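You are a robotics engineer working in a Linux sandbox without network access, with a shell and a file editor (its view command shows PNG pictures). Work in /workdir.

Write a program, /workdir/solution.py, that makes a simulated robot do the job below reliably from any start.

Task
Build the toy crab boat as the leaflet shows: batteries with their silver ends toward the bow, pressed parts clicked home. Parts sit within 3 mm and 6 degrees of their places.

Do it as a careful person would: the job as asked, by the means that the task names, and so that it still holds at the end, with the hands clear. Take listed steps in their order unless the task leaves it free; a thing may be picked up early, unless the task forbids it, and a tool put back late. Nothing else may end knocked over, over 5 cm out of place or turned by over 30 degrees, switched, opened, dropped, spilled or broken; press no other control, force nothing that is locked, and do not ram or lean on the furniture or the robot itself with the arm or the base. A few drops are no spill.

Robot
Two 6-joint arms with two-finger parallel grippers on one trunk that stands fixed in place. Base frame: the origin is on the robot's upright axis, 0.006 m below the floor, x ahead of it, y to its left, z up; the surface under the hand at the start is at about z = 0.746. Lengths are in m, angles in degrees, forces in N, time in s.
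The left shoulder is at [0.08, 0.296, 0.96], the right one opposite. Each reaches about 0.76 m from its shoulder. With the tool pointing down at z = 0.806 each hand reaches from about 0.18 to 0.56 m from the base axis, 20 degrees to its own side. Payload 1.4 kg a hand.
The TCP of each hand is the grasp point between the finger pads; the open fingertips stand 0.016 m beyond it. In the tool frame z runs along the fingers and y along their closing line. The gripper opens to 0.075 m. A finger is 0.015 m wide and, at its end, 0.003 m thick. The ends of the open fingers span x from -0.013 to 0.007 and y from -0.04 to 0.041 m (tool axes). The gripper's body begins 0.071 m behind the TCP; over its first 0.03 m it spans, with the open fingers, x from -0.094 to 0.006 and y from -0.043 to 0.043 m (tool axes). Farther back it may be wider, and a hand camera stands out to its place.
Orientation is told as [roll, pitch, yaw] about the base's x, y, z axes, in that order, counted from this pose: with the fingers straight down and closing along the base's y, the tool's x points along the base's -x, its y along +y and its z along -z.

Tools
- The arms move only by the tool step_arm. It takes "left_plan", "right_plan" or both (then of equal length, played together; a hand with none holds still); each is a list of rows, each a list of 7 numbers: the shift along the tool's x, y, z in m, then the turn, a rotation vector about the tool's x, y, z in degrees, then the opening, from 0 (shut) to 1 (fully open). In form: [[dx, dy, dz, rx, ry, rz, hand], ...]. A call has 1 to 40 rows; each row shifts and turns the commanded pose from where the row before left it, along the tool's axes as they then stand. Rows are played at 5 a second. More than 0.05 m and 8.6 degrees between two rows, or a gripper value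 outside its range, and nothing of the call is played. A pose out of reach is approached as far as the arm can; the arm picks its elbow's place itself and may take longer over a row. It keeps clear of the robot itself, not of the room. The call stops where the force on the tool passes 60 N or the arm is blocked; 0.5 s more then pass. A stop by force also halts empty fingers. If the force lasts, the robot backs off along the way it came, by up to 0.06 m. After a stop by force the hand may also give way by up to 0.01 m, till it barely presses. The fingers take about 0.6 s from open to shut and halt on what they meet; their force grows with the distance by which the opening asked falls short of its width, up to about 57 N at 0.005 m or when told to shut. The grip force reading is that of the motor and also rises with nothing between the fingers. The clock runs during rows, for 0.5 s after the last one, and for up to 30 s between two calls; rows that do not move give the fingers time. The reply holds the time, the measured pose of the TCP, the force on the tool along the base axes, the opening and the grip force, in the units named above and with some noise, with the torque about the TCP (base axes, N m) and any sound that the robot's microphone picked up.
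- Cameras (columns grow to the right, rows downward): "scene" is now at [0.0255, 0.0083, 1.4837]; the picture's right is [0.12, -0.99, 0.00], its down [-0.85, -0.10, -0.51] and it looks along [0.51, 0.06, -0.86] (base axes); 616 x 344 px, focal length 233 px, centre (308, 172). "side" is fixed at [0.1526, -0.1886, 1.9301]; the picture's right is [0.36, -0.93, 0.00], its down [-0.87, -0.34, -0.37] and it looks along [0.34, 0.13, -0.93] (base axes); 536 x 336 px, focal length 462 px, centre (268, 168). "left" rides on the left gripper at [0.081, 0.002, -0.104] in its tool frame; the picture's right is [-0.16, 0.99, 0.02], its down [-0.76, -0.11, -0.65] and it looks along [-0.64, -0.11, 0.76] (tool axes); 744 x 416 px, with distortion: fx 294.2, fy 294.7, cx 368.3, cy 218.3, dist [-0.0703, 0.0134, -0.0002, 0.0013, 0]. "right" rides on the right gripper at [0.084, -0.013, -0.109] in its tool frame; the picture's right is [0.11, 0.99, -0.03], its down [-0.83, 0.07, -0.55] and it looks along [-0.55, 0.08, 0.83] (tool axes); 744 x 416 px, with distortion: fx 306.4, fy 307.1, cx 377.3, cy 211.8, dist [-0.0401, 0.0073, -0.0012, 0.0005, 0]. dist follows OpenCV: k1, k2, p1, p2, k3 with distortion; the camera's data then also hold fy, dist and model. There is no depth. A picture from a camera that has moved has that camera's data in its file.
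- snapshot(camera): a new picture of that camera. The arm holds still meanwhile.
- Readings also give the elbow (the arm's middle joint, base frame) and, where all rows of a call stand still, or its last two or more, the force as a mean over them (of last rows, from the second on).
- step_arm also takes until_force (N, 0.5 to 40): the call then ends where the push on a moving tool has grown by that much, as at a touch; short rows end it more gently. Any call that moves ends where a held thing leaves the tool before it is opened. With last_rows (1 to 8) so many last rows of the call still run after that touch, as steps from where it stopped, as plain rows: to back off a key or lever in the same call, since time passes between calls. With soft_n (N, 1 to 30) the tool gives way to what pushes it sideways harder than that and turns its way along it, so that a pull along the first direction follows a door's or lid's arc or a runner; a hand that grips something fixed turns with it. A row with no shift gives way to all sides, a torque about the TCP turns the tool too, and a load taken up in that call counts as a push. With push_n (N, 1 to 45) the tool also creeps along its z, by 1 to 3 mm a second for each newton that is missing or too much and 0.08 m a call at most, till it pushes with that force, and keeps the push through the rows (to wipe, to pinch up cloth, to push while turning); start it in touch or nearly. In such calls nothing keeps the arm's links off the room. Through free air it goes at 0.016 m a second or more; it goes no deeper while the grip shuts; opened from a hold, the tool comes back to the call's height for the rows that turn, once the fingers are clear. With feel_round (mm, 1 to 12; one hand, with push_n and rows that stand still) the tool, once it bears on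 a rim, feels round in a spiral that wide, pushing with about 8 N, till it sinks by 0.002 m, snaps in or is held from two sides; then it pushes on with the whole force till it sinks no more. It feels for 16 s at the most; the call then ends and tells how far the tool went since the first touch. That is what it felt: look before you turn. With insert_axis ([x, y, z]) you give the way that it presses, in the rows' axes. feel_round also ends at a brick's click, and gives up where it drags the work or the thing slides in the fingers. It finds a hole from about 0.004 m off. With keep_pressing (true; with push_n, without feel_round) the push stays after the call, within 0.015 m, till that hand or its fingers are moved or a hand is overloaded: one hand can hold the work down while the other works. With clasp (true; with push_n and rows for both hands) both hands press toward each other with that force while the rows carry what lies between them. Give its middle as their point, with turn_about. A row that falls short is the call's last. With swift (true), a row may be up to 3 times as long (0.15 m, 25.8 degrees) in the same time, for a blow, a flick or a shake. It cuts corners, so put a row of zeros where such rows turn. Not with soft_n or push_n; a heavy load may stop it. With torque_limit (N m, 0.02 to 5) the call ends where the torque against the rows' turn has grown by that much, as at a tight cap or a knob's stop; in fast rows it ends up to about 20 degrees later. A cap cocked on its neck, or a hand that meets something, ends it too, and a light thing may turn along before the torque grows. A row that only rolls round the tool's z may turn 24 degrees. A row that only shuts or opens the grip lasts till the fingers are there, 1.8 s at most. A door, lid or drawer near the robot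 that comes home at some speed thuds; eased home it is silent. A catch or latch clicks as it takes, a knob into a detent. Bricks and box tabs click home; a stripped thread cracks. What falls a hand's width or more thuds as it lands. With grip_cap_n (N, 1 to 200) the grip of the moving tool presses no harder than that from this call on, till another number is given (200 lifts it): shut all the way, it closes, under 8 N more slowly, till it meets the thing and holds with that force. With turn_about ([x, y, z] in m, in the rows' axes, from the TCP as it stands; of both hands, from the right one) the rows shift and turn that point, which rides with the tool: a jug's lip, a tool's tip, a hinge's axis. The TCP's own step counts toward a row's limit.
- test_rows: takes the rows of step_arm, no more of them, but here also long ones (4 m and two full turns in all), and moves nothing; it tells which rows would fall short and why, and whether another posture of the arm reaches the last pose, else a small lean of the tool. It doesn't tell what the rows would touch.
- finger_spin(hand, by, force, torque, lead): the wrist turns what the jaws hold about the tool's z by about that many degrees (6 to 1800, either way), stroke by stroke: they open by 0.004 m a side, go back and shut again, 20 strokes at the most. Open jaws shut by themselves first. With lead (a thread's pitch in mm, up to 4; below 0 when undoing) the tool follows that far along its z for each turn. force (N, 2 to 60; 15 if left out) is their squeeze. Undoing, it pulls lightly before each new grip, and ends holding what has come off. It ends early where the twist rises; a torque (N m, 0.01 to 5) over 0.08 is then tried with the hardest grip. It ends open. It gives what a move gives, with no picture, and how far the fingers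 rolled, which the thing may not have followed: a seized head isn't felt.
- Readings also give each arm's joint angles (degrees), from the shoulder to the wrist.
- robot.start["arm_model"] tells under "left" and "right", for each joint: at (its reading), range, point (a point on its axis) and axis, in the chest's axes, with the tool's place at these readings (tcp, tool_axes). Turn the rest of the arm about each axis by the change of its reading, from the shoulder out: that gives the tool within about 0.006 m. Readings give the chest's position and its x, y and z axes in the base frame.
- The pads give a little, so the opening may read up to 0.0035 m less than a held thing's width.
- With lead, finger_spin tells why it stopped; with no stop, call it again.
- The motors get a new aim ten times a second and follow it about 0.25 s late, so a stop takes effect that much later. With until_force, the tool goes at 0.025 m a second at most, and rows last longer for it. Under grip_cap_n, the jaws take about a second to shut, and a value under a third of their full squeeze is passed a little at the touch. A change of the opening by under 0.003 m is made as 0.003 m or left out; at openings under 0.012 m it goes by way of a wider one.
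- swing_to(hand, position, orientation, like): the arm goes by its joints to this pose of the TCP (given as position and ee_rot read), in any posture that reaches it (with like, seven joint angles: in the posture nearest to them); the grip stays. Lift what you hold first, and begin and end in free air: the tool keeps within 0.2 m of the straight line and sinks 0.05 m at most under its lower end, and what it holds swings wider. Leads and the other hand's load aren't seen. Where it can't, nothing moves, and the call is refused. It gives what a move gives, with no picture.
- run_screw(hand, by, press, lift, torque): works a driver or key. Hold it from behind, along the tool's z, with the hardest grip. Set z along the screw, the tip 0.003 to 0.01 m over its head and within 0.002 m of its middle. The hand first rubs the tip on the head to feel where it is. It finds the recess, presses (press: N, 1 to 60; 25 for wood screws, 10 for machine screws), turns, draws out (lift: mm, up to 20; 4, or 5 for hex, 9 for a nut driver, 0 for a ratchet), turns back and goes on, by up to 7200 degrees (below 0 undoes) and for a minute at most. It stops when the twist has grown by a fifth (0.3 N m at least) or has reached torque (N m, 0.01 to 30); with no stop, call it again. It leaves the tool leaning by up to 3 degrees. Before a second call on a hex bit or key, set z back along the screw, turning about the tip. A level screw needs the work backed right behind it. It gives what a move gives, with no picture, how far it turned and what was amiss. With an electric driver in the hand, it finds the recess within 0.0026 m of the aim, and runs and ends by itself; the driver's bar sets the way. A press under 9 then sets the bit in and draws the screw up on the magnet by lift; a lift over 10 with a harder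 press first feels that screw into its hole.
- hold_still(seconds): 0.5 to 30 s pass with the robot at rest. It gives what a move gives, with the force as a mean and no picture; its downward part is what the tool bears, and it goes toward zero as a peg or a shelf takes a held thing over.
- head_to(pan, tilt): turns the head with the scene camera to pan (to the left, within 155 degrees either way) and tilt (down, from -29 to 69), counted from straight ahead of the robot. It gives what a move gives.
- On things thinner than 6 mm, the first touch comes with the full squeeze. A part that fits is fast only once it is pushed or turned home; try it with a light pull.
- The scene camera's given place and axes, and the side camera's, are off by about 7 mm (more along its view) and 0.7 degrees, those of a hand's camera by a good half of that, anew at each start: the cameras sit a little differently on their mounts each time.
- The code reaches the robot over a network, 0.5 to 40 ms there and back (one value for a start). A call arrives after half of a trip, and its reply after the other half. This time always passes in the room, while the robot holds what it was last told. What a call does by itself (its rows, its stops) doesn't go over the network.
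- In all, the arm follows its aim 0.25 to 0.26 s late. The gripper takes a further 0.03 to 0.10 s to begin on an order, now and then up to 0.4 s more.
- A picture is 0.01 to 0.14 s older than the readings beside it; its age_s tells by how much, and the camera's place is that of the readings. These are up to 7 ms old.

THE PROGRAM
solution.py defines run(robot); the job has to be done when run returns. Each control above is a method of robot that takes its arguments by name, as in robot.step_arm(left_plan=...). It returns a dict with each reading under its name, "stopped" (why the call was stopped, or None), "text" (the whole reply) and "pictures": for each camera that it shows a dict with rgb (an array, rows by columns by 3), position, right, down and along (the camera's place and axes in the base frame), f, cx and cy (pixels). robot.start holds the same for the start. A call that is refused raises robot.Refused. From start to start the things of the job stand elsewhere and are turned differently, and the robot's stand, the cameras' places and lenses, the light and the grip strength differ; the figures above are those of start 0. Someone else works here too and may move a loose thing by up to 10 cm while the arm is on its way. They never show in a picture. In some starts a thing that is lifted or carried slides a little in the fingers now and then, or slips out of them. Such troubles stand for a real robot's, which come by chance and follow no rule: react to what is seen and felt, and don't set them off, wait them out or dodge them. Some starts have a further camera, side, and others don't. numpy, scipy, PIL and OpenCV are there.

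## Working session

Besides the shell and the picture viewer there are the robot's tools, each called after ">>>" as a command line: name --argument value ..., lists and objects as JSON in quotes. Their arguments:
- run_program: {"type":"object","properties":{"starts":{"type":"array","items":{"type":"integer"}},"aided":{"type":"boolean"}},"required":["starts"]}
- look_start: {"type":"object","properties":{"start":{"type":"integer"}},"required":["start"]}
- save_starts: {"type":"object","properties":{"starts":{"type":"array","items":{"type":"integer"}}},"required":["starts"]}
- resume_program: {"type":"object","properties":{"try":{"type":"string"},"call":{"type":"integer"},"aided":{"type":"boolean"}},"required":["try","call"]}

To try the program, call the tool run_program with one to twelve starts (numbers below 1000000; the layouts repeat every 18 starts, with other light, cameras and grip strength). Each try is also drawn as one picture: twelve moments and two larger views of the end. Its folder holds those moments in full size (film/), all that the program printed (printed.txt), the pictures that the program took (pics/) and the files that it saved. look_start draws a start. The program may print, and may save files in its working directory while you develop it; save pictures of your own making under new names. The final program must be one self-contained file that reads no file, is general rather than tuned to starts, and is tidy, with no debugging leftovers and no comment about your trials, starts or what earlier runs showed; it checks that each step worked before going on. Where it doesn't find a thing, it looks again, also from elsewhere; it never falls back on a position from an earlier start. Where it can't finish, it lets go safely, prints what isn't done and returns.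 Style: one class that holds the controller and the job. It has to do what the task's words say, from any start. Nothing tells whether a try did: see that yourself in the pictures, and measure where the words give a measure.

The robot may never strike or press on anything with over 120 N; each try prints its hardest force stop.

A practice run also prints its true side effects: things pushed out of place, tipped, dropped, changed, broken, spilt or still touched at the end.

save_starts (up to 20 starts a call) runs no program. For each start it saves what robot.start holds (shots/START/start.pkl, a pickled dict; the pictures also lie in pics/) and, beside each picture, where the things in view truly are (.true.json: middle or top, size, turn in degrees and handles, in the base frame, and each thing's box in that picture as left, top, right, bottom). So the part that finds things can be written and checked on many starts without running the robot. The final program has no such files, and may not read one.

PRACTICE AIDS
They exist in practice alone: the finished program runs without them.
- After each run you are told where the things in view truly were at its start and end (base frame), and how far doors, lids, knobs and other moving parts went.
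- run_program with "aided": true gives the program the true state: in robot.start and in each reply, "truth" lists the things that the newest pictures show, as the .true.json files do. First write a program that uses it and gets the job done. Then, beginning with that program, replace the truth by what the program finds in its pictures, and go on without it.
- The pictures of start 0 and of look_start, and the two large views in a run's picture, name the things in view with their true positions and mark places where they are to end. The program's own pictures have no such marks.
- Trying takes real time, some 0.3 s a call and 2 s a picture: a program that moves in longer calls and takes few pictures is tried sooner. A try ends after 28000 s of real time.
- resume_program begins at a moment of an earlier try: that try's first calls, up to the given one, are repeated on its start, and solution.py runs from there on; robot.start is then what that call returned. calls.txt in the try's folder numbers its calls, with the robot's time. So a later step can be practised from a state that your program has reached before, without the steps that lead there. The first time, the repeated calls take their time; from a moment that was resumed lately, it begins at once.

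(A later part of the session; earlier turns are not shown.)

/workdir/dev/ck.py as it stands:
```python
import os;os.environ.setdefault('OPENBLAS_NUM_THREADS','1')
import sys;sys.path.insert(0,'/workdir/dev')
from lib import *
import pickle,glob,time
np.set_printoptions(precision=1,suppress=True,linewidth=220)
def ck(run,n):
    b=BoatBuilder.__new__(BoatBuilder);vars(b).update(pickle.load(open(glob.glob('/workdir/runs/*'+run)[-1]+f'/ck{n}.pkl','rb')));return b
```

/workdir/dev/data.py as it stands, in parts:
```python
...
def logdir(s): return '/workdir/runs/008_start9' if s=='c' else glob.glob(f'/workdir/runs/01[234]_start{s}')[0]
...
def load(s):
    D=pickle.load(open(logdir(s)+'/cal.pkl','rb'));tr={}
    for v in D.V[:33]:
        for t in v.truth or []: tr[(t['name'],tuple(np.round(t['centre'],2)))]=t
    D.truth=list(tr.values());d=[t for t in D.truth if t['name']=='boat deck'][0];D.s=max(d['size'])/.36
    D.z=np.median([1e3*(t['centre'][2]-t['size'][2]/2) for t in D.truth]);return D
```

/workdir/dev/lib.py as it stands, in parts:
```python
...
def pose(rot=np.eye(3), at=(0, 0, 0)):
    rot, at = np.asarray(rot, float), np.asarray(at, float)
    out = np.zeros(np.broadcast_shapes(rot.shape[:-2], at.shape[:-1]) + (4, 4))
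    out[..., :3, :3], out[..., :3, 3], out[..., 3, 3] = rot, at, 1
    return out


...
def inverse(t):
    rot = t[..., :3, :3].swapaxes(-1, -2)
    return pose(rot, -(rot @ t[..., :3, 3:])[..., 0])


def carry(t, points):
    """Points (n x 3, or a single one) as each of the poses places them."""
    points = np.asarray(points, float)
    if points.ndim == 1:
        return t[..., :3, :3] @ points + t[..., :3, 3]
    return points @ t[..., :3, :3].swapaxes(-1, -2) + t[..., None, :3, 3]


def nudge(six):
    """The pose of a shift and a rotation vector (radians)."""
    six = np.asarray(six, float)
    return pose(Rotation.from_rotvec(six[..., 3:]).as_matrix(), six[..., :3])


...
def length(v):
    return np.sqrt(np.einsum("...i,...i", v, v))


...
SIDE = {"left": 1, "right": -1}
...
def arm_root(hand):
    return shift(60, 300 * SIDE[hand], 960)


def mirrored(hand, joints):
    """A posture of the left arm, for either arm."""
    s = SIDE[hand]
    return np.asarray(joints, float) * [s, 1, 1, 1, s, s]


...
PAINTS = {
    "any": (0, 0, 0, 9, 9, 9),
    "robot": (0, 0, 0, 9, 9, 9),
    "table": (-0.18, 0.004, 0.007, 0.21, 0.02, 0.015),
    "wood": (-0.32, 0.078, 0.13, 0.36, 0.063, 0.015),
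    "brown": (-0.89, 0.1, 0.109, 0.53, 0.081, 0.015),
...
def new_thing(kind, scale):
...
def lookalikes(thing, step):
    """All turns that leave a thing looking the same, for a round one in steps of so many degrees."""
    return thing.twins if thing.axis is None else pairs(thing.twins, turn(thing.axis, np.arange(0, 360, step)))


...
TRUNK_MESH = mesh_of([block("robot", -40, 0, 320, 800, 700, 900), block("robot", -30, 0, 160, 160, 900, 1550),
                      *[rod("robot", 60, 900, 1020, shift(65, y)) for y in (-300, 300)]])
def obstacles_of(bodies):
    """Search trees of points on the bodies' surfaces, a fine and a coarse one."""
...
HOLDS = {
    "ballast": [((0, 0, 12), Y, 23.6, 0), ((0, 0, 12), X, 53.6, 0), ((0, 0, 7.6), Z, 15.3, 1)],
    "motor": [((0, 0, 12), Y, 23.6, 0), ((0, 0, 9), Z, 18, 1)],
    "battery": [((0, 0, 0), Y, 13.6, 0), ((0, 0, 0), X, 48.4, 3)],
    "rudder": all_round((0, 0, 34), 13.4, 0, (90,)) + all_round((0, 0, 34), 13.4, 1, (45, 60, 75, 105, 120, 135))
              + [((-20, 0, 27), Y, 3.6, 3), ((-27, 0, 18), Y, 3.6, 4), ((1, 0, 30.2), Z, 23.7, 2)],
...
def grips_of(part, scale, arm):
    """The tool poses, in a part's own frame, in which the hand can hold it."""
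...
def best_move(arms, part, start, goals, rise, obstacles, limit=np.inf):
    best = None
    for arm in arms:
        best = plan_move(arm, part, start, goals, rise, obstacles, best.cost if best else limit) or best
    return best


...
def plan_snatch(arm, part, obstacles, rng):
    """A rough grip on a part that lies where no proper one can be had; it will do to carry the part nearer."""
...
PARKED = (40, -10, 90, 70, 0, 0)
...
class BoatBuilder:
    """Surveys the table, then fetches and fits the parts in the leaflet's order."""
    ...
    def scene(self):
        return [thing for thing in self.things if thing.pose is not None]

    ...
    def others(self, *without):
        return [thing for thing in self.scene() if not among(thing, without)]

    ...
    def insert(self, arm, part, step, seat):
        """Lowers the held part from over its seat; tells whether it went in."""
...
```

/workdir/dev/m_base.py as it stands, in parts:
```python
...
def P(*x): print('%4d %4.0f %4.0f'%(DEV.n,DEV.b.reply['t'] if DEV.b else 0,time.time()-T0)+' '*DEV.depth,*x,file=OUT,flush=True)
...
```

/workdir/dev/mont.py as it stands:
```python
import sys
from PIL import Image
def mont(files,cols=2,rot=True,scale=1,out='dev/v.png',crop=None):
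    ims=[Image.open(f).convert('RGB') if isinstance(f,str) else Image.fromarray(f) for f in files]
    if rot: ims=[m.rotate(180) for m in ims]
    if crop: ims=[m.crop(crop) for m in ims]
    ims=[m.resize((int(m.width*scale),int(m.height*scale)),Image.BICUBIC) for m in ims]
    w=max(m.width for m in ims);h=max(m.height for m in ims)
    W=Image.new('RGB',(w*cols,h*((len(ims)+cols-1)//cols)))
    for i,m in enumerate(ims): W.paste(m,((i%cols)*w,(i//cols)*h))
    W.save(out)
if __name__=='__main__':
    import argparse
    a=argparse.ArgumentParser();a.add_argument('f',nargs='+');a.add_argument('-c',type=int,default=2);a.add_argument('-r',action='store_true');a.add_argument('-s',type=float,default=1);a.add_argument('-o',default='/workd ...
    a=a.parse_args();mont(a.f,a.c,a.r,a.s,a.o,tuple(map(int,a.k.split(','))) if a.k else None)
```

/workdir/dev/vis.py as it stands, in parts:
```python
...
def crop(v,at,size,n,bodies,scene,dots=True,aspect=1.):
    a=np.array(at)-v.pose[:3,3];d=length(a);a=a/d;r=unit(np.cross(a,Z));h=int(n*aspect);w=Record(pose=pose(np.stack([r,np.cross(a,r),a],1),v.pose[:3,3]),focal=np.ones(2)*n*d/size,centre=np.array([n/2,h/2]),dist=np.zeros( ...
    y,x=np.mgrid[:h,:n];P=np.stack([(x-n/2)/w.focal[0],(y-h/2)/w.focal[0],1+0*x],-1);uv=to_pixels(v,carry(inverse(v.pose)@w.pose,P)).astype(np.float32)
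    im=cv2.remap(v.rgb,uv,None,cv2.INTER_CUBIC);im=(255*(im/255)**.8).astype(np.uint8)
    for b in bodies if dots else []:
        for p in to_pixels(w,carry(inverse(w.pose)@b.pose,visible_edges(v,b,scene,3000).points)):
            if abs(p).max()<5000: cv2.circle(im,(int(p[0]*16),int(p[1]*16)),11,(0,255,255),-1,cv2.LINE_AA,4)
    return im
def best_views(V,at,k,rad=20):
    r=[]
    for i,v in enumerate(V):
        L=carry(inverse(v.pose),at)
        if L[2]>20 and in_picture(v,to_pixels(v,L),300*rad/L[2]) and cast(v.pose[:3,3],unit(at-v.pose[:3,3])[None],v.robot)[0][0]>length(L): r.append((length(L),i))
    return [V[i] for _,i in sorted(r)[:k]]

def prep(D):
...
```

View /workdir/dev/leaflet.png

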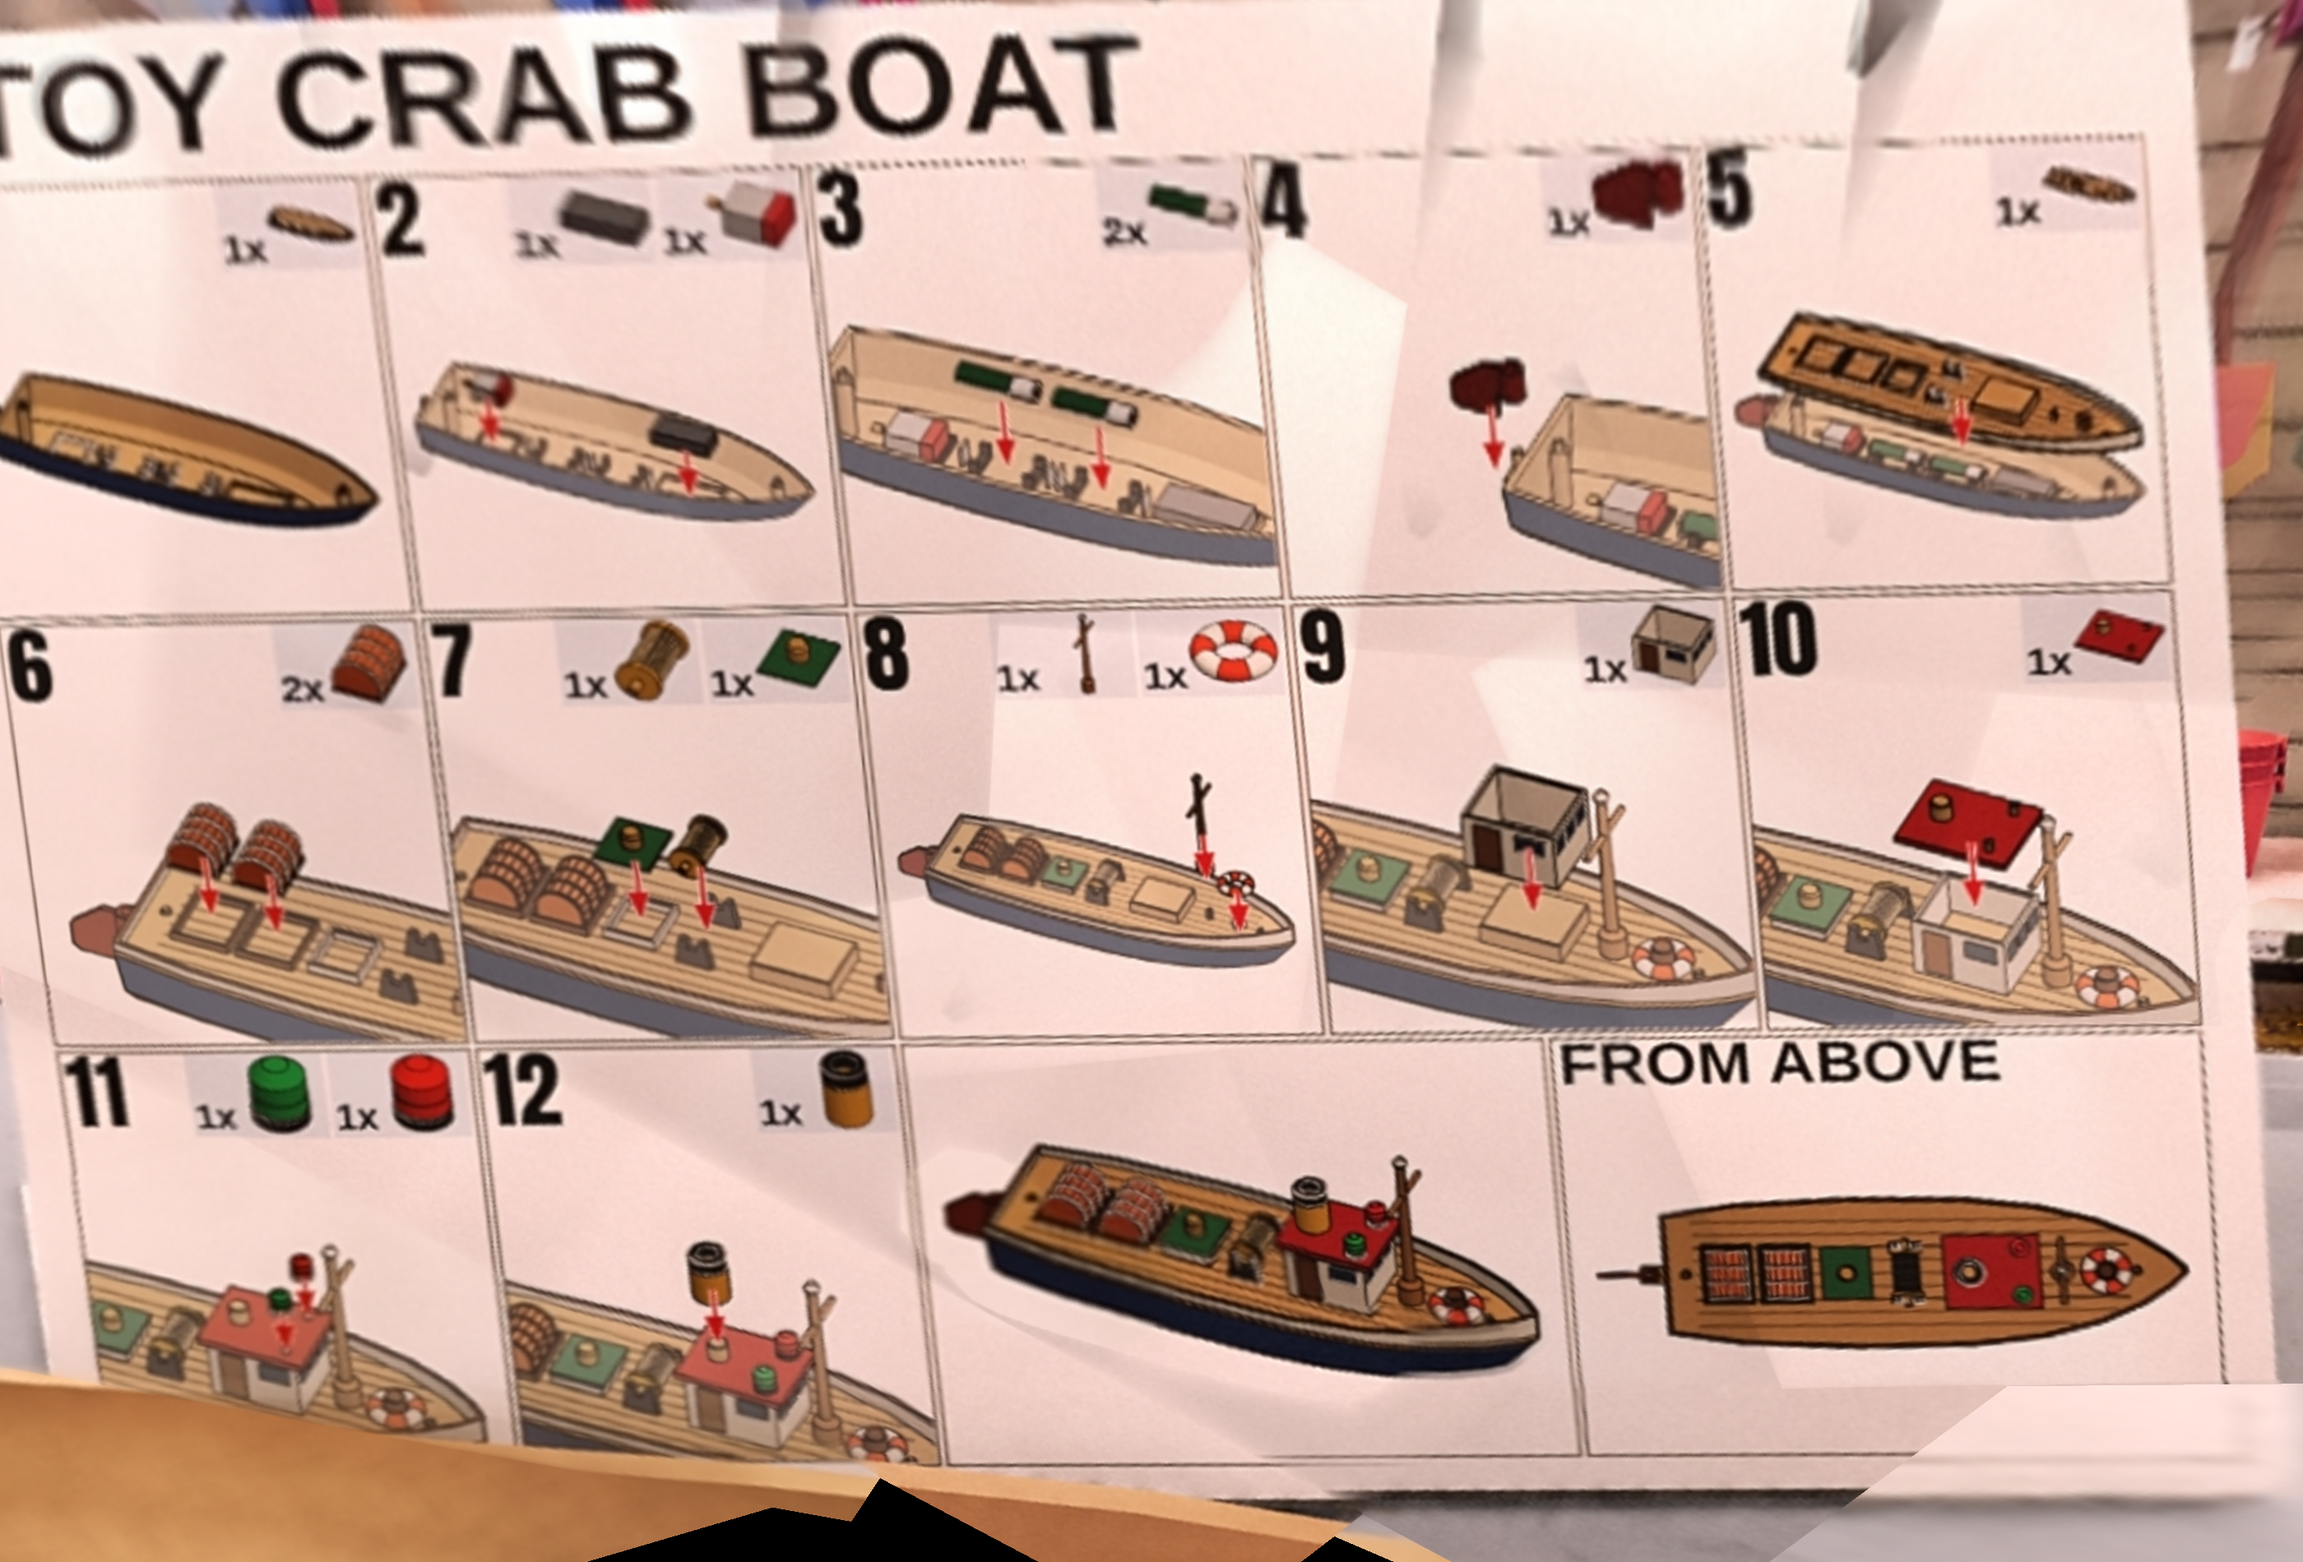

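```bash
cd /workdir; cat dev/feas.py dev/vis.py | cut -c1-260
```

```text
from det import *
def setup(n):
    D=load(n);R=pickle.load(open(logdir(n)+'/det.pkl','rb'));I=inverse(R.level);_,T,P=pickle.load(open(logdir(n)+'/poses.pkl','rb'))
    arms=[Record(hand=h,root=I@arm_root(h)@nudge(f[4]),faults=f,mount=D.mount[h]@nudge(f[3]),held=None) for h,f in zip(SIDE,D.faults)];th=[]
    for k,p,*_ in R.P:
        b=new_thing(k,R.s);b.pose=p;th.append(b)
        if k in('ballast','hull'): b.pose=([I@p for kk,p in P if kk==k]+[p])[0]
    return R,arms,th,[R.leaflet,Record(kind='trunk',mesh=TRUNK_MESH,pose=I)]
if __name__=='__main__':
  for n in sys.argv[1:]:
    R,arms,th,fix=setup(n);th0=copies(th);done=[];out='';t0=time.time();tg=0
    for st in STEPS:
        b=[b for b in th if b.kind==st.kind and not any(b is d for d in done)][0];done.append(b);t=time.time();b.grips=grips_of(b,R.s,arms[0]);tg+=time.time()-t
        G=[x for x in th if x.kind==st.base][0].pose@shift(*R.s*st.at);ob=obstacles_of([x for x in th if x is not b]+fix)
        m=best_move(arms,b,b.pose,shift(z=st.drop)@G@lookalikes(b,10),st.entry+30,ob)
        if m: out+='' if m.cost<18 else ' %s:%s%.0f/%.0f'%(b.kind[:3],m.arm.hand[0],m.cost,angle((m.goal@m.grip)[:3,2],-Z))
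        else:
            a=best_move(arms,b,b.pose,b.pose@lookalikes(b,10),40,ob);G2=shift(z=st.drop)@G;c=best_move(arms,b,G2,G2@lookalikes(b,10),40,ob);out+=' %s:%s'%(b.kind[:3].upper(),'NOPICK' if not a else 'NOPLACE' if not c else 'RE')
            if not a:
                for m in [plan_snatch(x,b,obstacles_of([x for x in th0 if x.pose is not b.pose]+fix),np.random.default_rng(0)) for x in arms]:
                    if m: out+='[%s%.0f t%.0f s%.2f w%.0f r%.1f]'%(m.arm.hand[0],m.cost,angle(m.take[:3,2],-Z),m.take[2,1],m.width,m.room)
        b.pose=G
    print(n,out,'t %.0f %.0f'%(tg,time.time()-t0),flush=True)
from data import *
import lib,copy
KIND={'boat hull':'hull','parts board':'rack','ballast bar':'ballast','boat motor':'motor','battery':'battery','boat rudder':'rudder','boat deck':'deck','toy creel':'creel','winch drum':'drum','fish hatch':'hatch','boat mast':'mast','life ring':'ring','wheelho
def solids(k,ns=vars(lib)): return ns['light_shape'](k.split()[0]+' lamp') if 'light' in k else ns[k+'_shape']()
def table(z): return Record(kind='table',mesh=mesh_of([block('table',500,-50,900,1700,-20,-6)]),pose=shift(z=z) if np.isscalar(z) else z)
def crop(v,at,size,n,bodies,scene,dots=True,aspect=1.):
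    a=np.array(at)-v.pose[:3,3];d=length(a);a=a/d;r=unit(np.cross(a,Z));h=int(n*aspect);w=Record(pose=pose(np.stack([r,np.cross(a,r),a],1),v.pose[:3,3]),focal=np.ones(2)*n*d/size,centre=np.array([n/2,h/2]),dist=np.zeros(5))
    y,x=np.mgrid[:h,:n];P=np.stack([(x-n/2)/w.focal[0],(y-h/2)/w.focal[0],1+0*x],-1);uv=to_pixels(v,carry(inverse(v.pose)@w.pose,P)).astype(np.float32)
    im=cv2.remap(v.rgb,uv,None,cv2.INTER_CUBIC);im=(255*(im/255)**.8).astype(np.uint8)
    for b in bodies if dots else []:
        for p in to_pixels(w,carry(inverse(w.pose)@b.pose,visible_edges(v,b,scene,3000).points)):
            if abs(p).max()<5000: cv2.circle(im,(int(p[0]*16),int(p[1]*16)),11,(0,255,255),-1,cv2.LINE_AA,4)
    return im
def best_views(V,at,k,rad=20):
    r=[]
    for i,v in enumerate(V):
        L=carry(inverse(v.pose),at)
        if L[2]>20 and in_picture(v,to_pixels(v,L),300*rad/L[2]) and cast(v.pose[:3,3],unit(at-v.pose[:3,3])[None],v.robot)[0][0]>length(L): r.append((length(L),i))
    return [V[i] for _,i in sorted(r)[:k]]

def prep(D):
    V=D.V[1:];g=np.stack(np.meshgrid(np.arange(330,700,15),np.arange(-550,450,15),[D.z]),-1).reshape(-1,3)
    for v in V:
        v.slack=np.diag([.2]*3+[.0006]*3)**2;v.robot=[b for h,a in v.arms.items() for b in arm_bodies(a.frames,a.opening,D.mount[h],h==v.hand)]
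    for h in SIDE:
        c=[]
        for v in V:
            if v.hand==h:
                L=carry(inverse(v.pose),g);uv=to_pixels(v,L);c.append(sample(v.rgb,uv)[(L[:,2]>0)&in_picture(v,uv)&(cast(v.pose[:3,3],unit(g-v.pose[:3,3]),v.robot)[3]<0)])
        c=np.vstack(c).astype(float);w=np.median(c[c.min(1)>.75*c.max(1)],0)
        for v in V:
            if v.hand==h: v.white=w
    return V
def world(n):
    D=load(n);D.V=prep(D);s,D.T,P=pickle.load(open(logdir(n)+'/poses.pkl','rb'));D.things=[Record(kind=k,mesh=mesh_of(solids(k),s),pose=p) for k,p in P];D.scene=D.things+[table(D.T)];D.n=n;return D
def store(D): pickle.dump((D.s,D.T,[(b.kind,b.pose) for b in D.things]),open(logdir(D.n)+'/poses.pkl','wb'))
```

```bash
cd /workdir; cat >> dev/ck.py <<'EOF'
def fake(n):
    b=BoatBuilder.__new__(BoatBuilder);b.rng=np.random.default_rng(0);b.clicks=0
    d=glob.glob(f'/workdir/runs/01[234]_start{n}')[0];D=pickle.load(open(d+'/cal.pkl','rb'));R=pickle.load(open(d+'/det.pkl','rb'));I=inverse(R.level);_,T,P=pickle.load(open(d+'/poses.pkl','rb'))
    b.level,b.scale,b.top,b.things,b.trunk=R.level,R.s,R.top,[R.leaflet],Record(mesh=TRUNK_MESH,pose=I);R.leaflet.fitted=False
    b.arms={h:Record(hand=h,root=I@arm_root(h)@nudge(f[4]),faults=f,mount=D.mount[h]@nudge(f[3]),held=None,asked=0,opening=0,joints=mirrored(h,PARKED),aim=mirrored(h,PARKED),lens=[v for v in D.V if v.hand==h][0]) for h,f in zip(SIDE,D.faults)}
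    for k,p,*_ in R.P+[('slipway',R.P[0][1])]:
        t=new_thing(k,R.s);t.pose=([I@q for kk,q in P if kk==k=='ballast']+[p])[0];b.things.append(t);t.fitted=k=='hull'
    return b
COL={'wood':(140,190,220),'brown':(50,80,120),'slipway':(40,70,110),'blue':(110,50,20),'oxide':(40,40,140),'black':(20,20,20),'white':(240,240,240),'lead':(90,90,90),'red':(30,30,220),'cell':(40,100,20),'green':(60,130,40),'net':(40,90,190),'orange':(30,110,250),'yellow':(30,190,230),'red lamp':(0,0,255),'green lamp':(0,220,0),'brass':(40,160,190),'any':(200,200,255)}
def topmap(b,k=.55,label=''):
    im=np.full((int(900*k),int(1500*k),3),170,np.uint8);px=lambda p:np.round(np.stack([(700-p[...,1])*k,(1000-p[...,0])*k],-1)).astype(np.int32)
    cv2.fillConvexPoly(im,px(b.top),(215,215,215));F=[];names=list(PAINTS)
    for t in b.scene():
        c=carry(t.pose,t.mesh.corners)[t.mesh.faces];F+=[(f[:,2].mean(),f,names[p]) for f,p in zip(c,t.mesh.paints)]
    for _,f,p in sorted(F,key=lambda x:x[0]): cv2.fillConvexPoly(im,px(f),COL.get(p,(150,150,150)))
    for a in b.arms.values():
        for r in(690,750): cv2.circle(im,tuple(map(int,px(a.root[:3,3]))),int(r*k),(255,0,0),1)
    cv2.putText(im,str(label),(5,25),0,.9,(0,0,255),2);return im
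EOF
cat > /tmp/a.py <<'EOF'
import sys;sys.path.insert(0,'/workdir/dev')
from ck import *
for n in sys.argv[1:]:
    b=fake(n);out=''
    for p in b.things[1:]:
        if p.kind not in HOLDS: continue
        r=min(length((carry(p.pose,p.mesh.middle)-a.root[:3,3])[:2]) for a in b.arms.values())
        p.grips=grips_of(p,b.scale,b.arms['left']);ob=obstacles_of(b.others(p)+[b.trunk])
        m=best_move(b.arms.values(),p,p.pose,p.pose@lookalikes(p,10),40,ob)
        if not m or m.cost>40:
            s=[x for x in [plan_snatch(a,p,ob,b.rng) for a in b.arms.values()] if x]
            out+=' | %s r%.0f z%.0f %s %s'%(p.kind,r,carry(p.pose,p.mesh.corners)[:,2].min(),m and '%.0f'%(m.cost/2),['%.0f'%x.cost for x in s])
    print(n,out,flush=True)
EOF
(python3 /tmp/a.py 0 1 2 3 4 5 6 7 8 > /tmp/o1 & python3 /tmp/a.py 9 10 11 12 13 14 15 16 17 > /tmp/o2; wait; cat /tmp/o1 /tmp/o2)
python3 - <<'EOF'
import sys;sys.path.insert(0,'/workdir/dev')
from ck import *
T=[topmap(fake(n),.55,n) for n in(5,9,10,11,13,15,17,3)]
cv2.imwrite('/workdir/dev/v.png',np.vstack([np.hstack(T[i:i+2]) for i in range(0,8,2)]))
EOF
```

```text
0  | wheelhouse r671 z-2 None ['16'] | green light r669 z-1 None ['6']
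1  | battery r591 z-1 None ['9'] | ring r554 z-2 None ['11']
2 
3  | green light r666 z-2 None ['7']
4  | battery r578 z-2 None ['10']
5  | ballast r656 z-2 None [] | battery r660 z-1 None ['9'] | green light r598 z-1 None ['5']
6 
7  | red light r654 z-1 None ['5'] | green light r453 z-0 None ['5']
8  | battery r554 z6 None ['6'] | drum r644 z-1 None ['4', '14']
9  | battery r647 z-2 None ['16'] | drum r702 z-2 None ['13'] | motor r721 z-4 None []
10  | ballast r538 z-1 None [] | battery r675 z-1 None []
11  | battery r687 z-4 None [] | drum r749 z-2 None []
12  | battery r621 z-2 None ['17', '7'] | battery r644 z-3 None []
13  | battery r625 z-1 None ['5'] | battery r680 z-1 None ['12'] | ring r670 z-2 None ['19'] | green light r714 z-1 None []
14 
15  | ring r661 z-1 None ['11'] | motor r690 z-2 None ['10']
16 
17  | battery r681 z-1 None [] | drum r657 z-1 21 ['7']
```

View /workdir/dev/v.png

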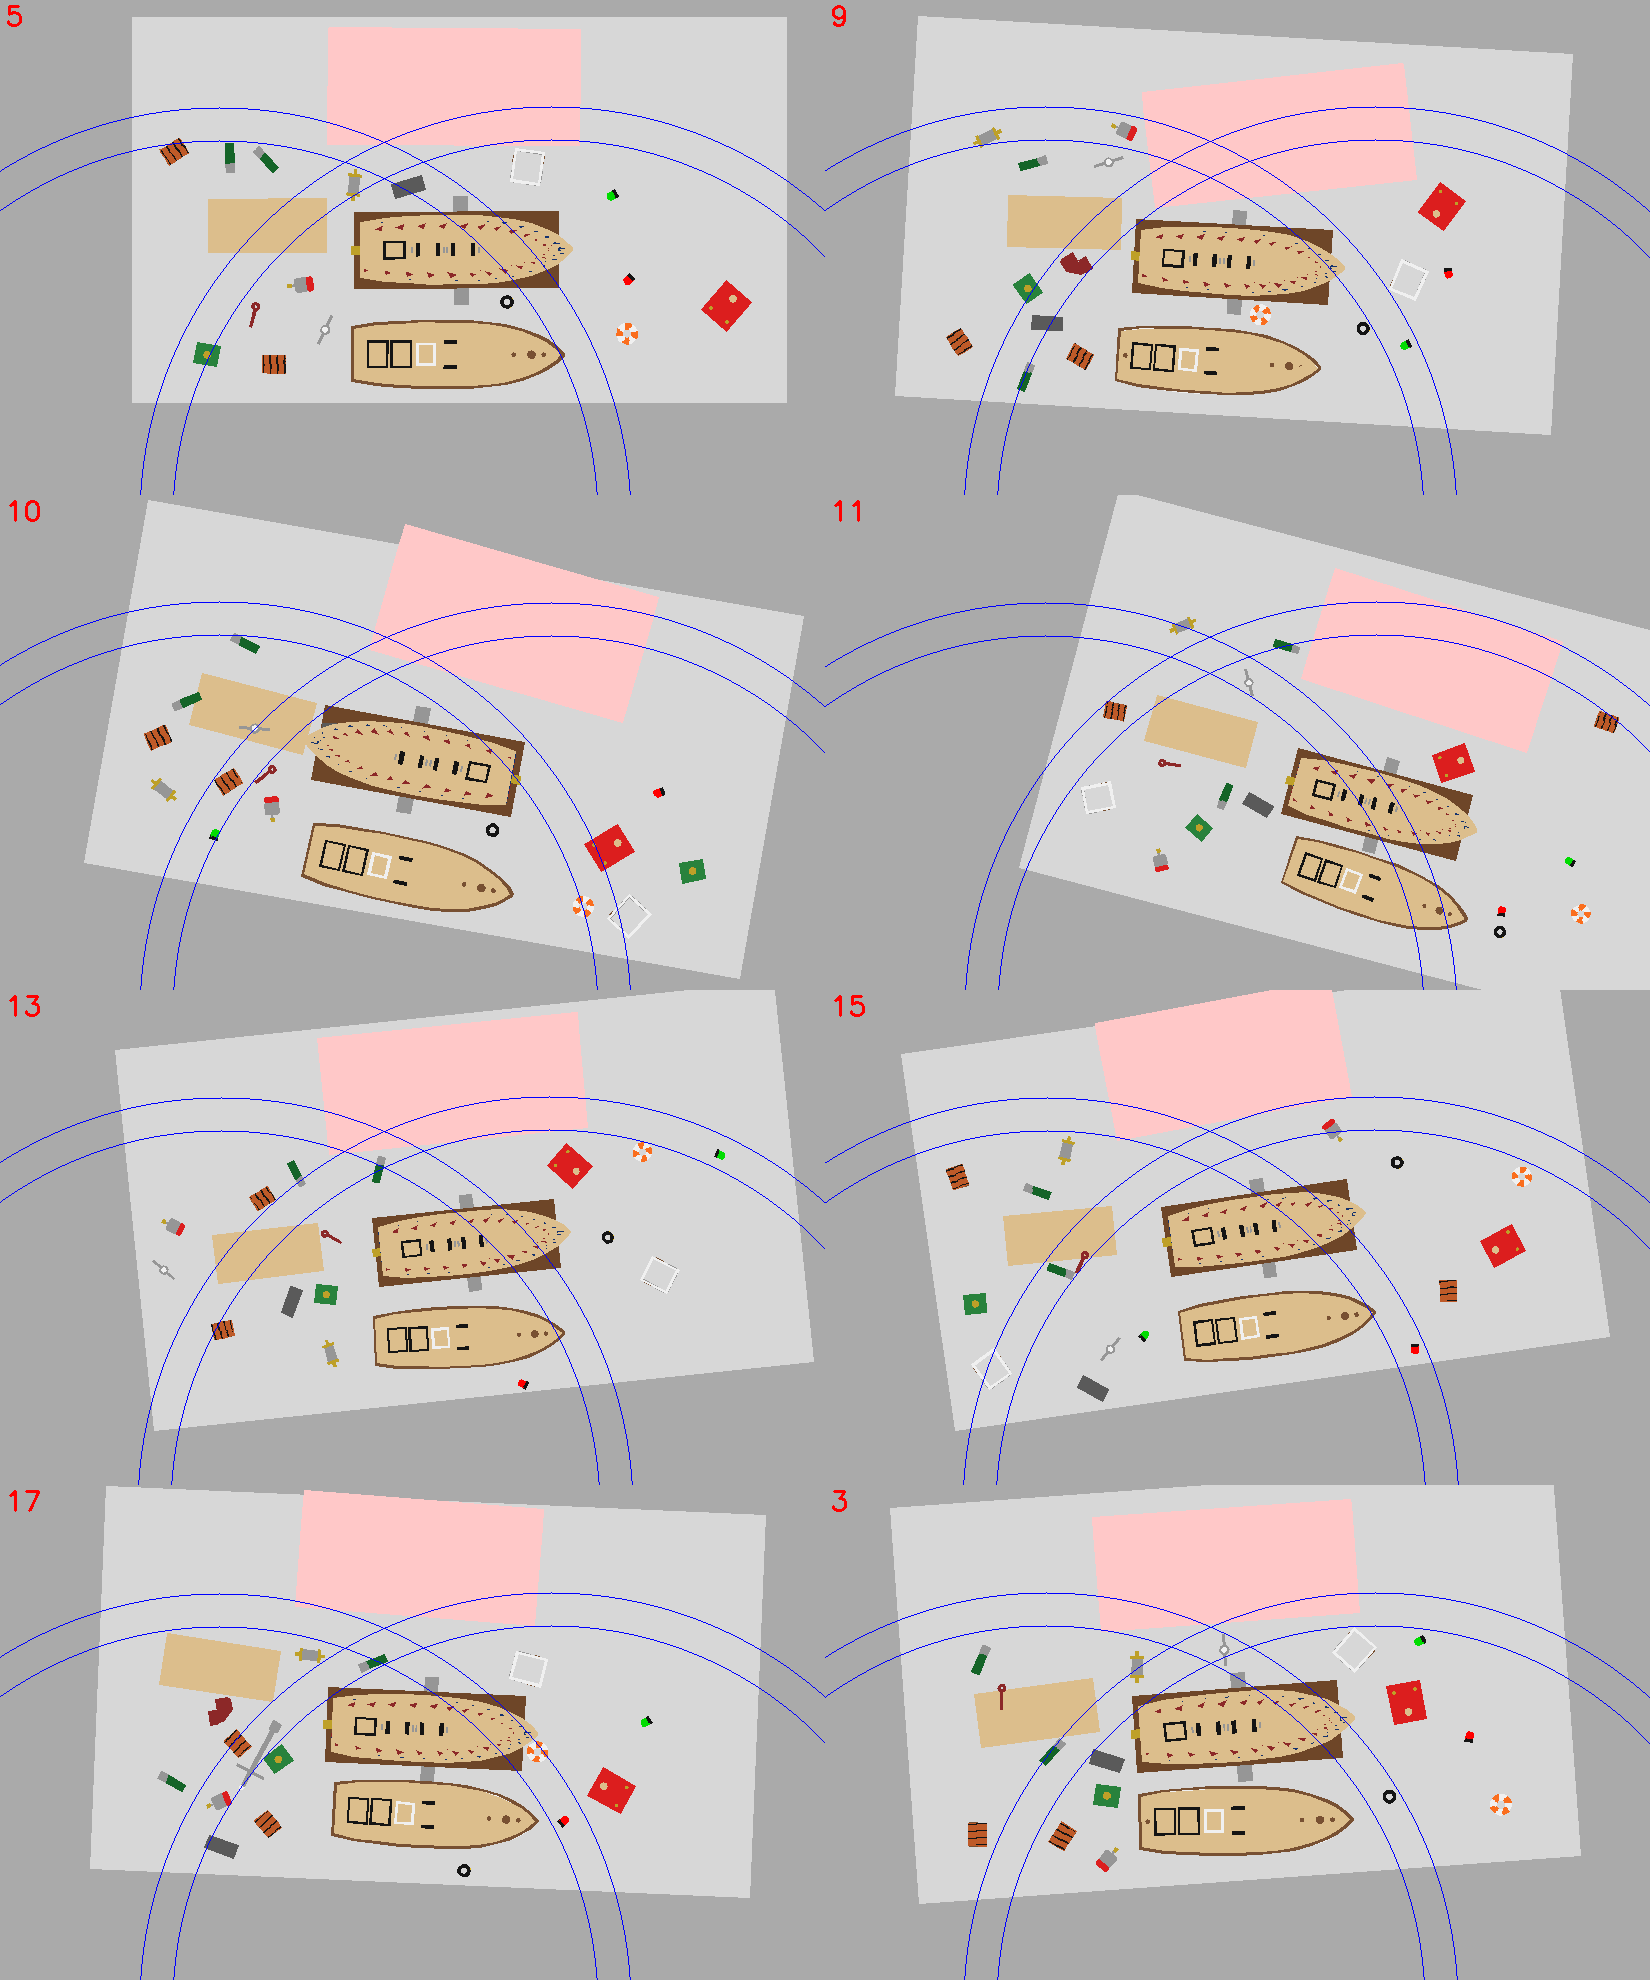

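```bash
cd /workdir; python3 - <<'EOF'
import sys;sys.path.insert(0,'/workdir/dev')
from vis import *
T=[]
for n,name,i in((10,'ballast bar',0),(7,'ballast bar',0),(5,'ballast bar',0)):
    D=load(n);V=prep(D);t=[t for t in D.truth if t['name']==name][i];print(t);at=1e3*np.array(t['centre'])
    R=[crop(v,at,220,400,[],[]) for v in best_views(V,at,8)[::2]];T.append(np.hstack(R))
cv2.imwrite('dev/v.png',np.vstack(T)[...,::-1])
EOF
```

```text
{'name': 'ballast bar', 'centre': [0.564, 0.084, 0.745], 'size': [0.057, 0.025, 0.017], 'yaw': 178.0, 'tilt': 0, 'foot_top_z': [0.736, 0.753]}
{'name': 'ballast bar', 'centre': [0.39, 0.388, 0.752], 'size': [0.058, 0.026, 0.017], 'yaw': 42.0, 'tilt': 0, 'foot_top_z': [0.743, 0.761]}
{'name': 'ballast bar', 'centre': [0.662, -0.022, 0.743], 'size': [0.058, 0.026, 0.017], 'yaw': -72.0, 'tilt': 0, 'foot_top_z': [0.734, 0.751]}
```

View /workdir/dev/v.png

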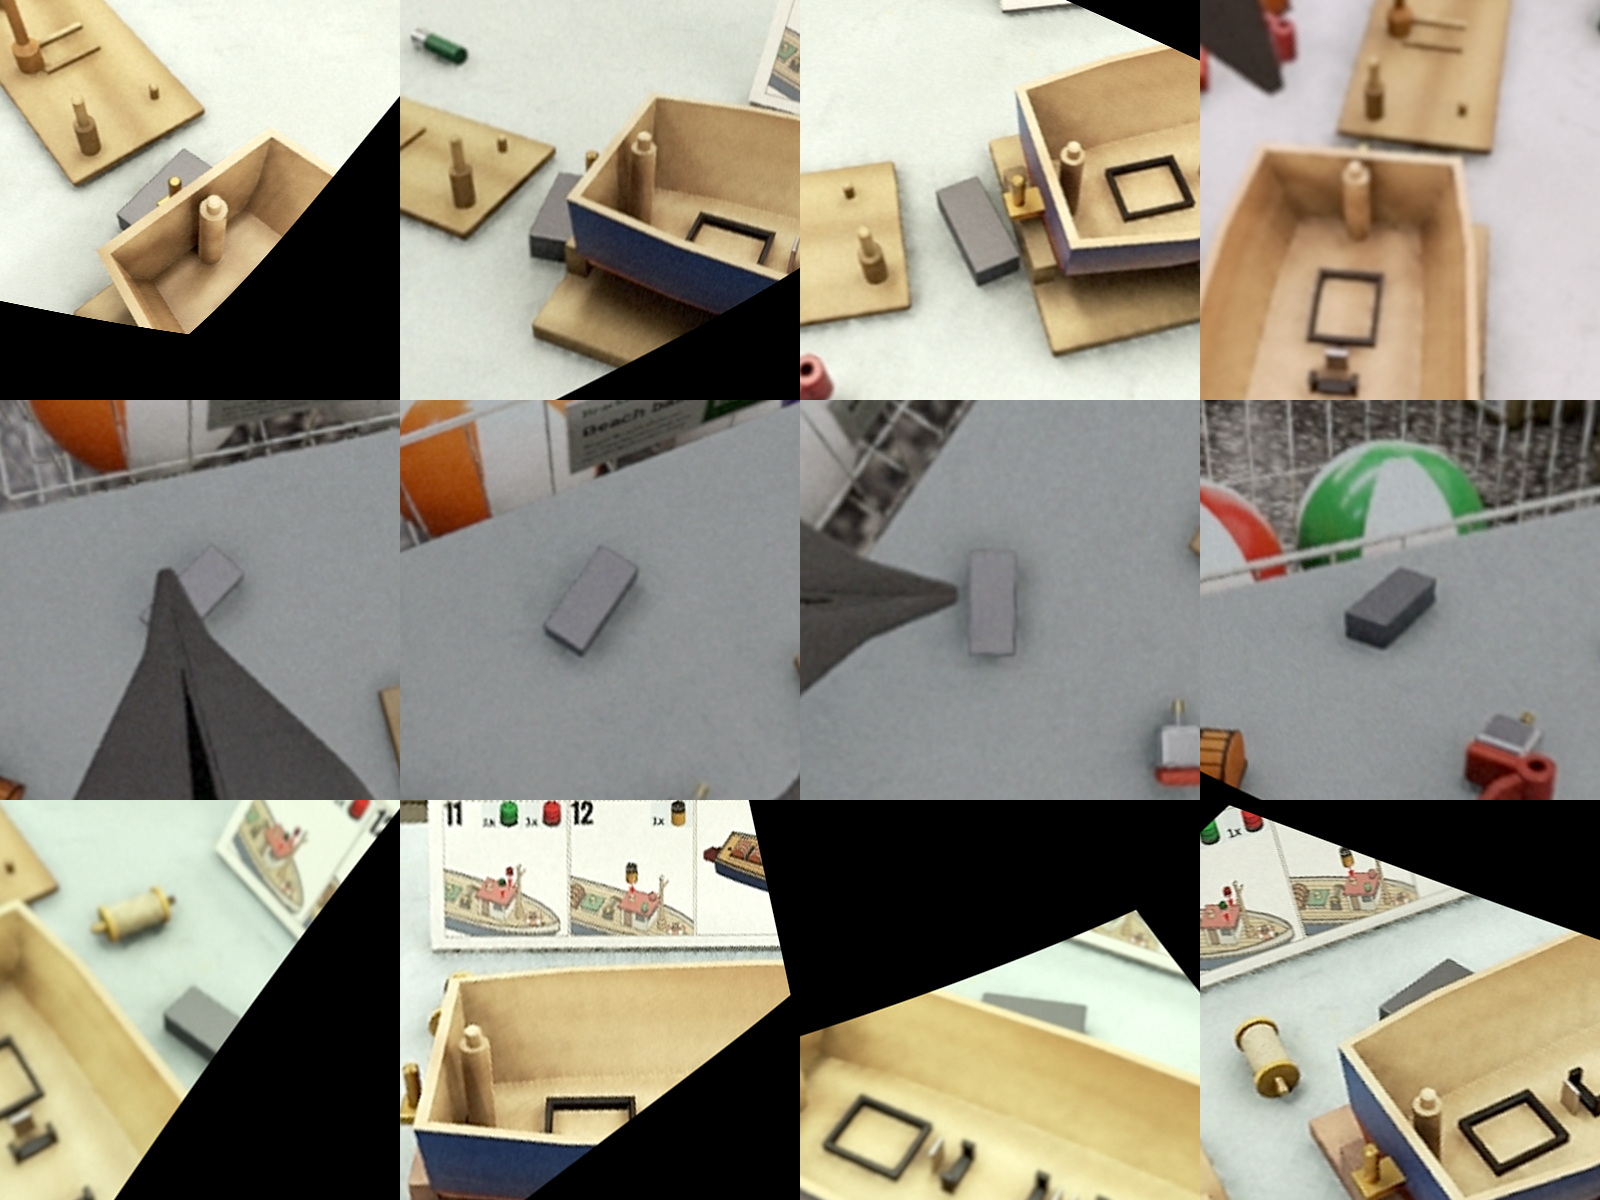

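```bash
cd /workdir; tail -32 runs/014_start17/solution.py | cut -c1-300; dev/lg 022_start16 902 999 | grep -v settle | head -30;  grep -h -o '! .*' runs/022*/log.txt | sort | uniq -c | cut -c1-260
```

```text
import sys;sys.path.insert(0,'/workdir/dev')
from kin0 import *
S=[[45, 20, 100, 80, -35, 55], [10, 40, 60, 75, -40, 85], [40, -5, 105, 70, -30, 105], [10, 10, 110, 50, -35, 105], [-45, 20, 85, 80, 35, 100], [-30, 15, 115, -10, 30, 105], [-25, 25, 90, 0, -5, 55],[-45,30,65,80,0,10], [-15, 25, 95, 80, 40, -55], [-50, 10, 115, 60, 45, -85], [-30, -5, 130, 30, 45, 
def run(robot):
    x = X(robot);m=lambda h,q:np.array(q)*[SG[h],1,1,1,SG[h],SG[h]];pk=[40,-10,90,70,0,0]
    pickle.dump(robot.start,open('start.pkl','wb'))
    for h in SG: x.jmove(h,*fk(h,m(h,pk)),g=0.0,hold=0)
    x.last=robot.head_to(pan=0,tilt=58);x.snap('scene')
    for h in SG:
        for q in S:
            x.jmove(h,*fk(h,m(h,q)),hold=3);x.snap(h)
        x.jmove(h,*fk(h,m(h,pk)),hold=0)
    x.save()
902 refit [68 65] [90 335] mv [-0.3 0.2 -0.3] 1.2 c [0.2 -0.4 -0.1] [-0.3 -0.1 0.5]
902 refit [70 65] [77 339] mv [-0.2 0.5 -1] 1.8 c [-0 -0.1 -0.2] [-0.2 0.2 0]
902 misfit [-0.2 0.3 -0.9] 1.4
902 ===== wheelhouse True
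902 ===== roof
902 pick roof [662.1 329 -2.7] up[0 -0 1] hd-122 left c12 w12 op[27.6 18.6] tilt 35>35 to[292.4 -32.5 0]
905 refit [1] [173] mv [0.1 -0.1 0.1] 0.6 c
905 picked False op 28.2 0.0
911 search 40 3 None
915 search 140 5 0.41
927 search 300 11 0.38
931 locate False [662.1 329 -2.7] up[0 -0 1] hd-122
937 search 40 3 None
941 search 140 5 0.38
954 search 300 11 0.41
958 locate True [660.4 404.3 -3.3] up[0 -0 1] hd-122
958 pick roof [660.4 404.3 -3.3] up[0 -0 1] hd-122 left c12 w12 op[27.6 18.6] tilt 40>40 to[322.7 -45.8 0]
960 refit [40] [169] mv [-1.2 1.6 -0.6] 0.4 c
981 picked False op 28.2 0.0
987 search 40 3 None
991 search 140 5 None
999 search 300 9 None
999 locate False [659.2 405.2 -4.7] up[-0 -0 1] hd-121
999 ===== roof False
      7 ! heard: snap
      1 ! right hand out of reach, approached as far as the arm can: row 1 (row 1: the arm can't take that pose from this posture; short by 0.008 m and 3.0 degrees)
      1 ! right hand out of reach, approached as far as the arm can: row 1 (row 1: the arm is stretched; short by 0.011 m and 1.0 degrees)
      1 ! stopped in row 11 (left hand): the arm was blocked; the commanded pose is now the measured one
      1 ! stopped in row 12 (left hand): the arm was blocked; the commanded pose is now the measured one
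      3 ! stopped in row 5 (left hand): the arm was blocked; the commanded pose is now the measured one
      3 ! stopped in row 5 (right hand): the arm was blocked; the commanded pose is now the measured one
```

```bash
cd /workdir; grep -n -A9 'def jmove' runs/014_start17/solution.py | cut -c1-240; python3 - <<'EOF'
import sys;sys.path.insert(0,'/workdir/dev')
from data import *
for n in range(18):
    s=pickle.load(open(logdir(n)+'/start.pkl','rb'));print(n,list(s['pictures']),s['left_position'],s['right_position'],s['head pan, tilt'],s['left_joint angles'][-1],s['right_joint angles'][-1])
L=pickle.load(open(logdir(0)+'/log.pkl','rb'));print(L[1].keys(),L[1]['read'].keys(),L[1]['cmd'])
EOF
```

```text
0 ['scene', 'right', 'left', 'side'] [0.3159, 0.2386, 0.9932] [0.2572, -0.0842, 1.0263] [6.6, 59.0] 11.6 41.0
1 ['scene', 'right', 'left', 'side'] [0.3106, 0.1215, 0.9895] [0.2864, -0.1695, 0.9877] [0.3, 57.9] 30.6 25.1
2 ['scene', 'right', 'left', 'side'] [0.2687, 0.2908, 0.9917] [0.3017, -0.3895, 0.9922] [10.7, 59.1] 2.2 -16.9
3 ['scene', 'right', 'left', 'side'] [0.2596, 0.4721, 0.9936] [0.2691, -0.4554, 0.9933] [2.6, 56.6] -34.5 -30.6
4 ['scene', 'right', 'left', 'side'] [0.247, 0.4808, 0.9791] [0.2509, -0.1068, 1.0201] [9.1, 58.0] -37.4 38.8
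5 ['scene', 'right', 'left', 'side'] [0.263, 0.4609, 0.9804] [0.3021, -0.1373, 0.9827] [0.5, 58.7] -32.5 28.8
6 ['scene', 'right', 'left', 'side'] [0.323, 0.2264, 0.9761] [0.2987, -0.3981, 0.9733] [-1.9, 61.8] 13.0 -18.3
7 ['scene', 'right', 'left', 'side'] [0.312, 0.1192, 0.9922] [0.2996, -0.1433, 1.0183] [-4.5, 55.0] 30.9 28.1
8 ['scene', 'right', 'left', 'side'] [0.2758, 0.4408, 0.9852] [0.3275, -0.2197, 0.988] [-11.0, 64.0] -27.6 14.1
9 ['scene', 'right', 'left', 'side'] [0.2498, 0.4793, 0.9932] [0.2536, -0.0998, 1.029] [7.4, 58.4] -36.9 39.5
10 ['scene', 'right', 'left', 'side'] [0.2979, 0.3992, 0.9832] [0.3263, -0.2262, 0.9841] [-7.9, 61.1] -18.8 13.5
11 ['scene', 'right', 'left', 'side'] [0.3112, 0.3637, 0.985] [0.3062, -0.2993, 0.9881] [-23.7, 58.5] -11.6 -1.1
12 ['scene', 'right', 'left', 'side'] [0.3051, 0.3865, 0.9854] [0.3427, -0.2955, 0.9874] [-9.1, 58.3] -16.0 0.3
13 ['scene', 'right', 'left', 'side'] [0.2618, 0.4636, 1.0091] [0.3003, -0.1454, 1.0123] [2.6, 60.1] -33.0 28.0
14 ['scene', 'right', 'left', 'side'] [0.2797, 0.4331, 0.9917] [0.327, -0.221, 0.9939] [-3.3, 62.8] -26.0 13.8
15 ['scene', 'right', 'left', 'side'] [0.2675, 0.4621, 1.0145] [0.2581, -0.464, 0.9886] [1.7, 57.7] -32.1 -33.3
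16 ['scene', 'right', 'left', 'side'] [0.2884, 0.4186, 0.974] [0.3327, -0.2593, 0.9777] [-22.1, 62.6] -22.8 7.5
17 ['scene', 'right', 'left', 'side'] [0.2274, 0.5, 1.0278] [0.2891, -0.4178, 0.98] [2.5, 60.0] -42.6 -22.6
dict_keys(['cam', 'tag', 'pic', 'truth', 'read', 'cmd']) dict_keys(['stopped', 'text', 't', 'left_position', 'left_ee_rot', 'left_contact_force', 'left_mean force', 'left_torque', 'left_opening', 'left_grasp_force', 'left_joint angles', 'left_elbow', 'right_position', 'right_ee_rot', 'right_contact_force', 'right_mean force', 'right_torque', 'right_opening', 'right_grasp_force', 'right_joint angles', 'right_elbow', "left joints allow a turn about the tool's z of", 'chest position', 'chest axes', 'head pan, tilt']) {'left': (array([0.33, 0.4 , 0.97]), array([[ 0.21, -0.96,  0.21],
       [-0.74, -0.29, -0.6 ],
       [ 0.64, -0.03, -0.77]])), 'right': (array([ 0.28, -0.48,  1.09]), array([[-0.66,  0.64,  0.38],
       [ 0.56,  0.77, -0.32],
       [-0.5 ,  0.  , -0.87]]))}
```

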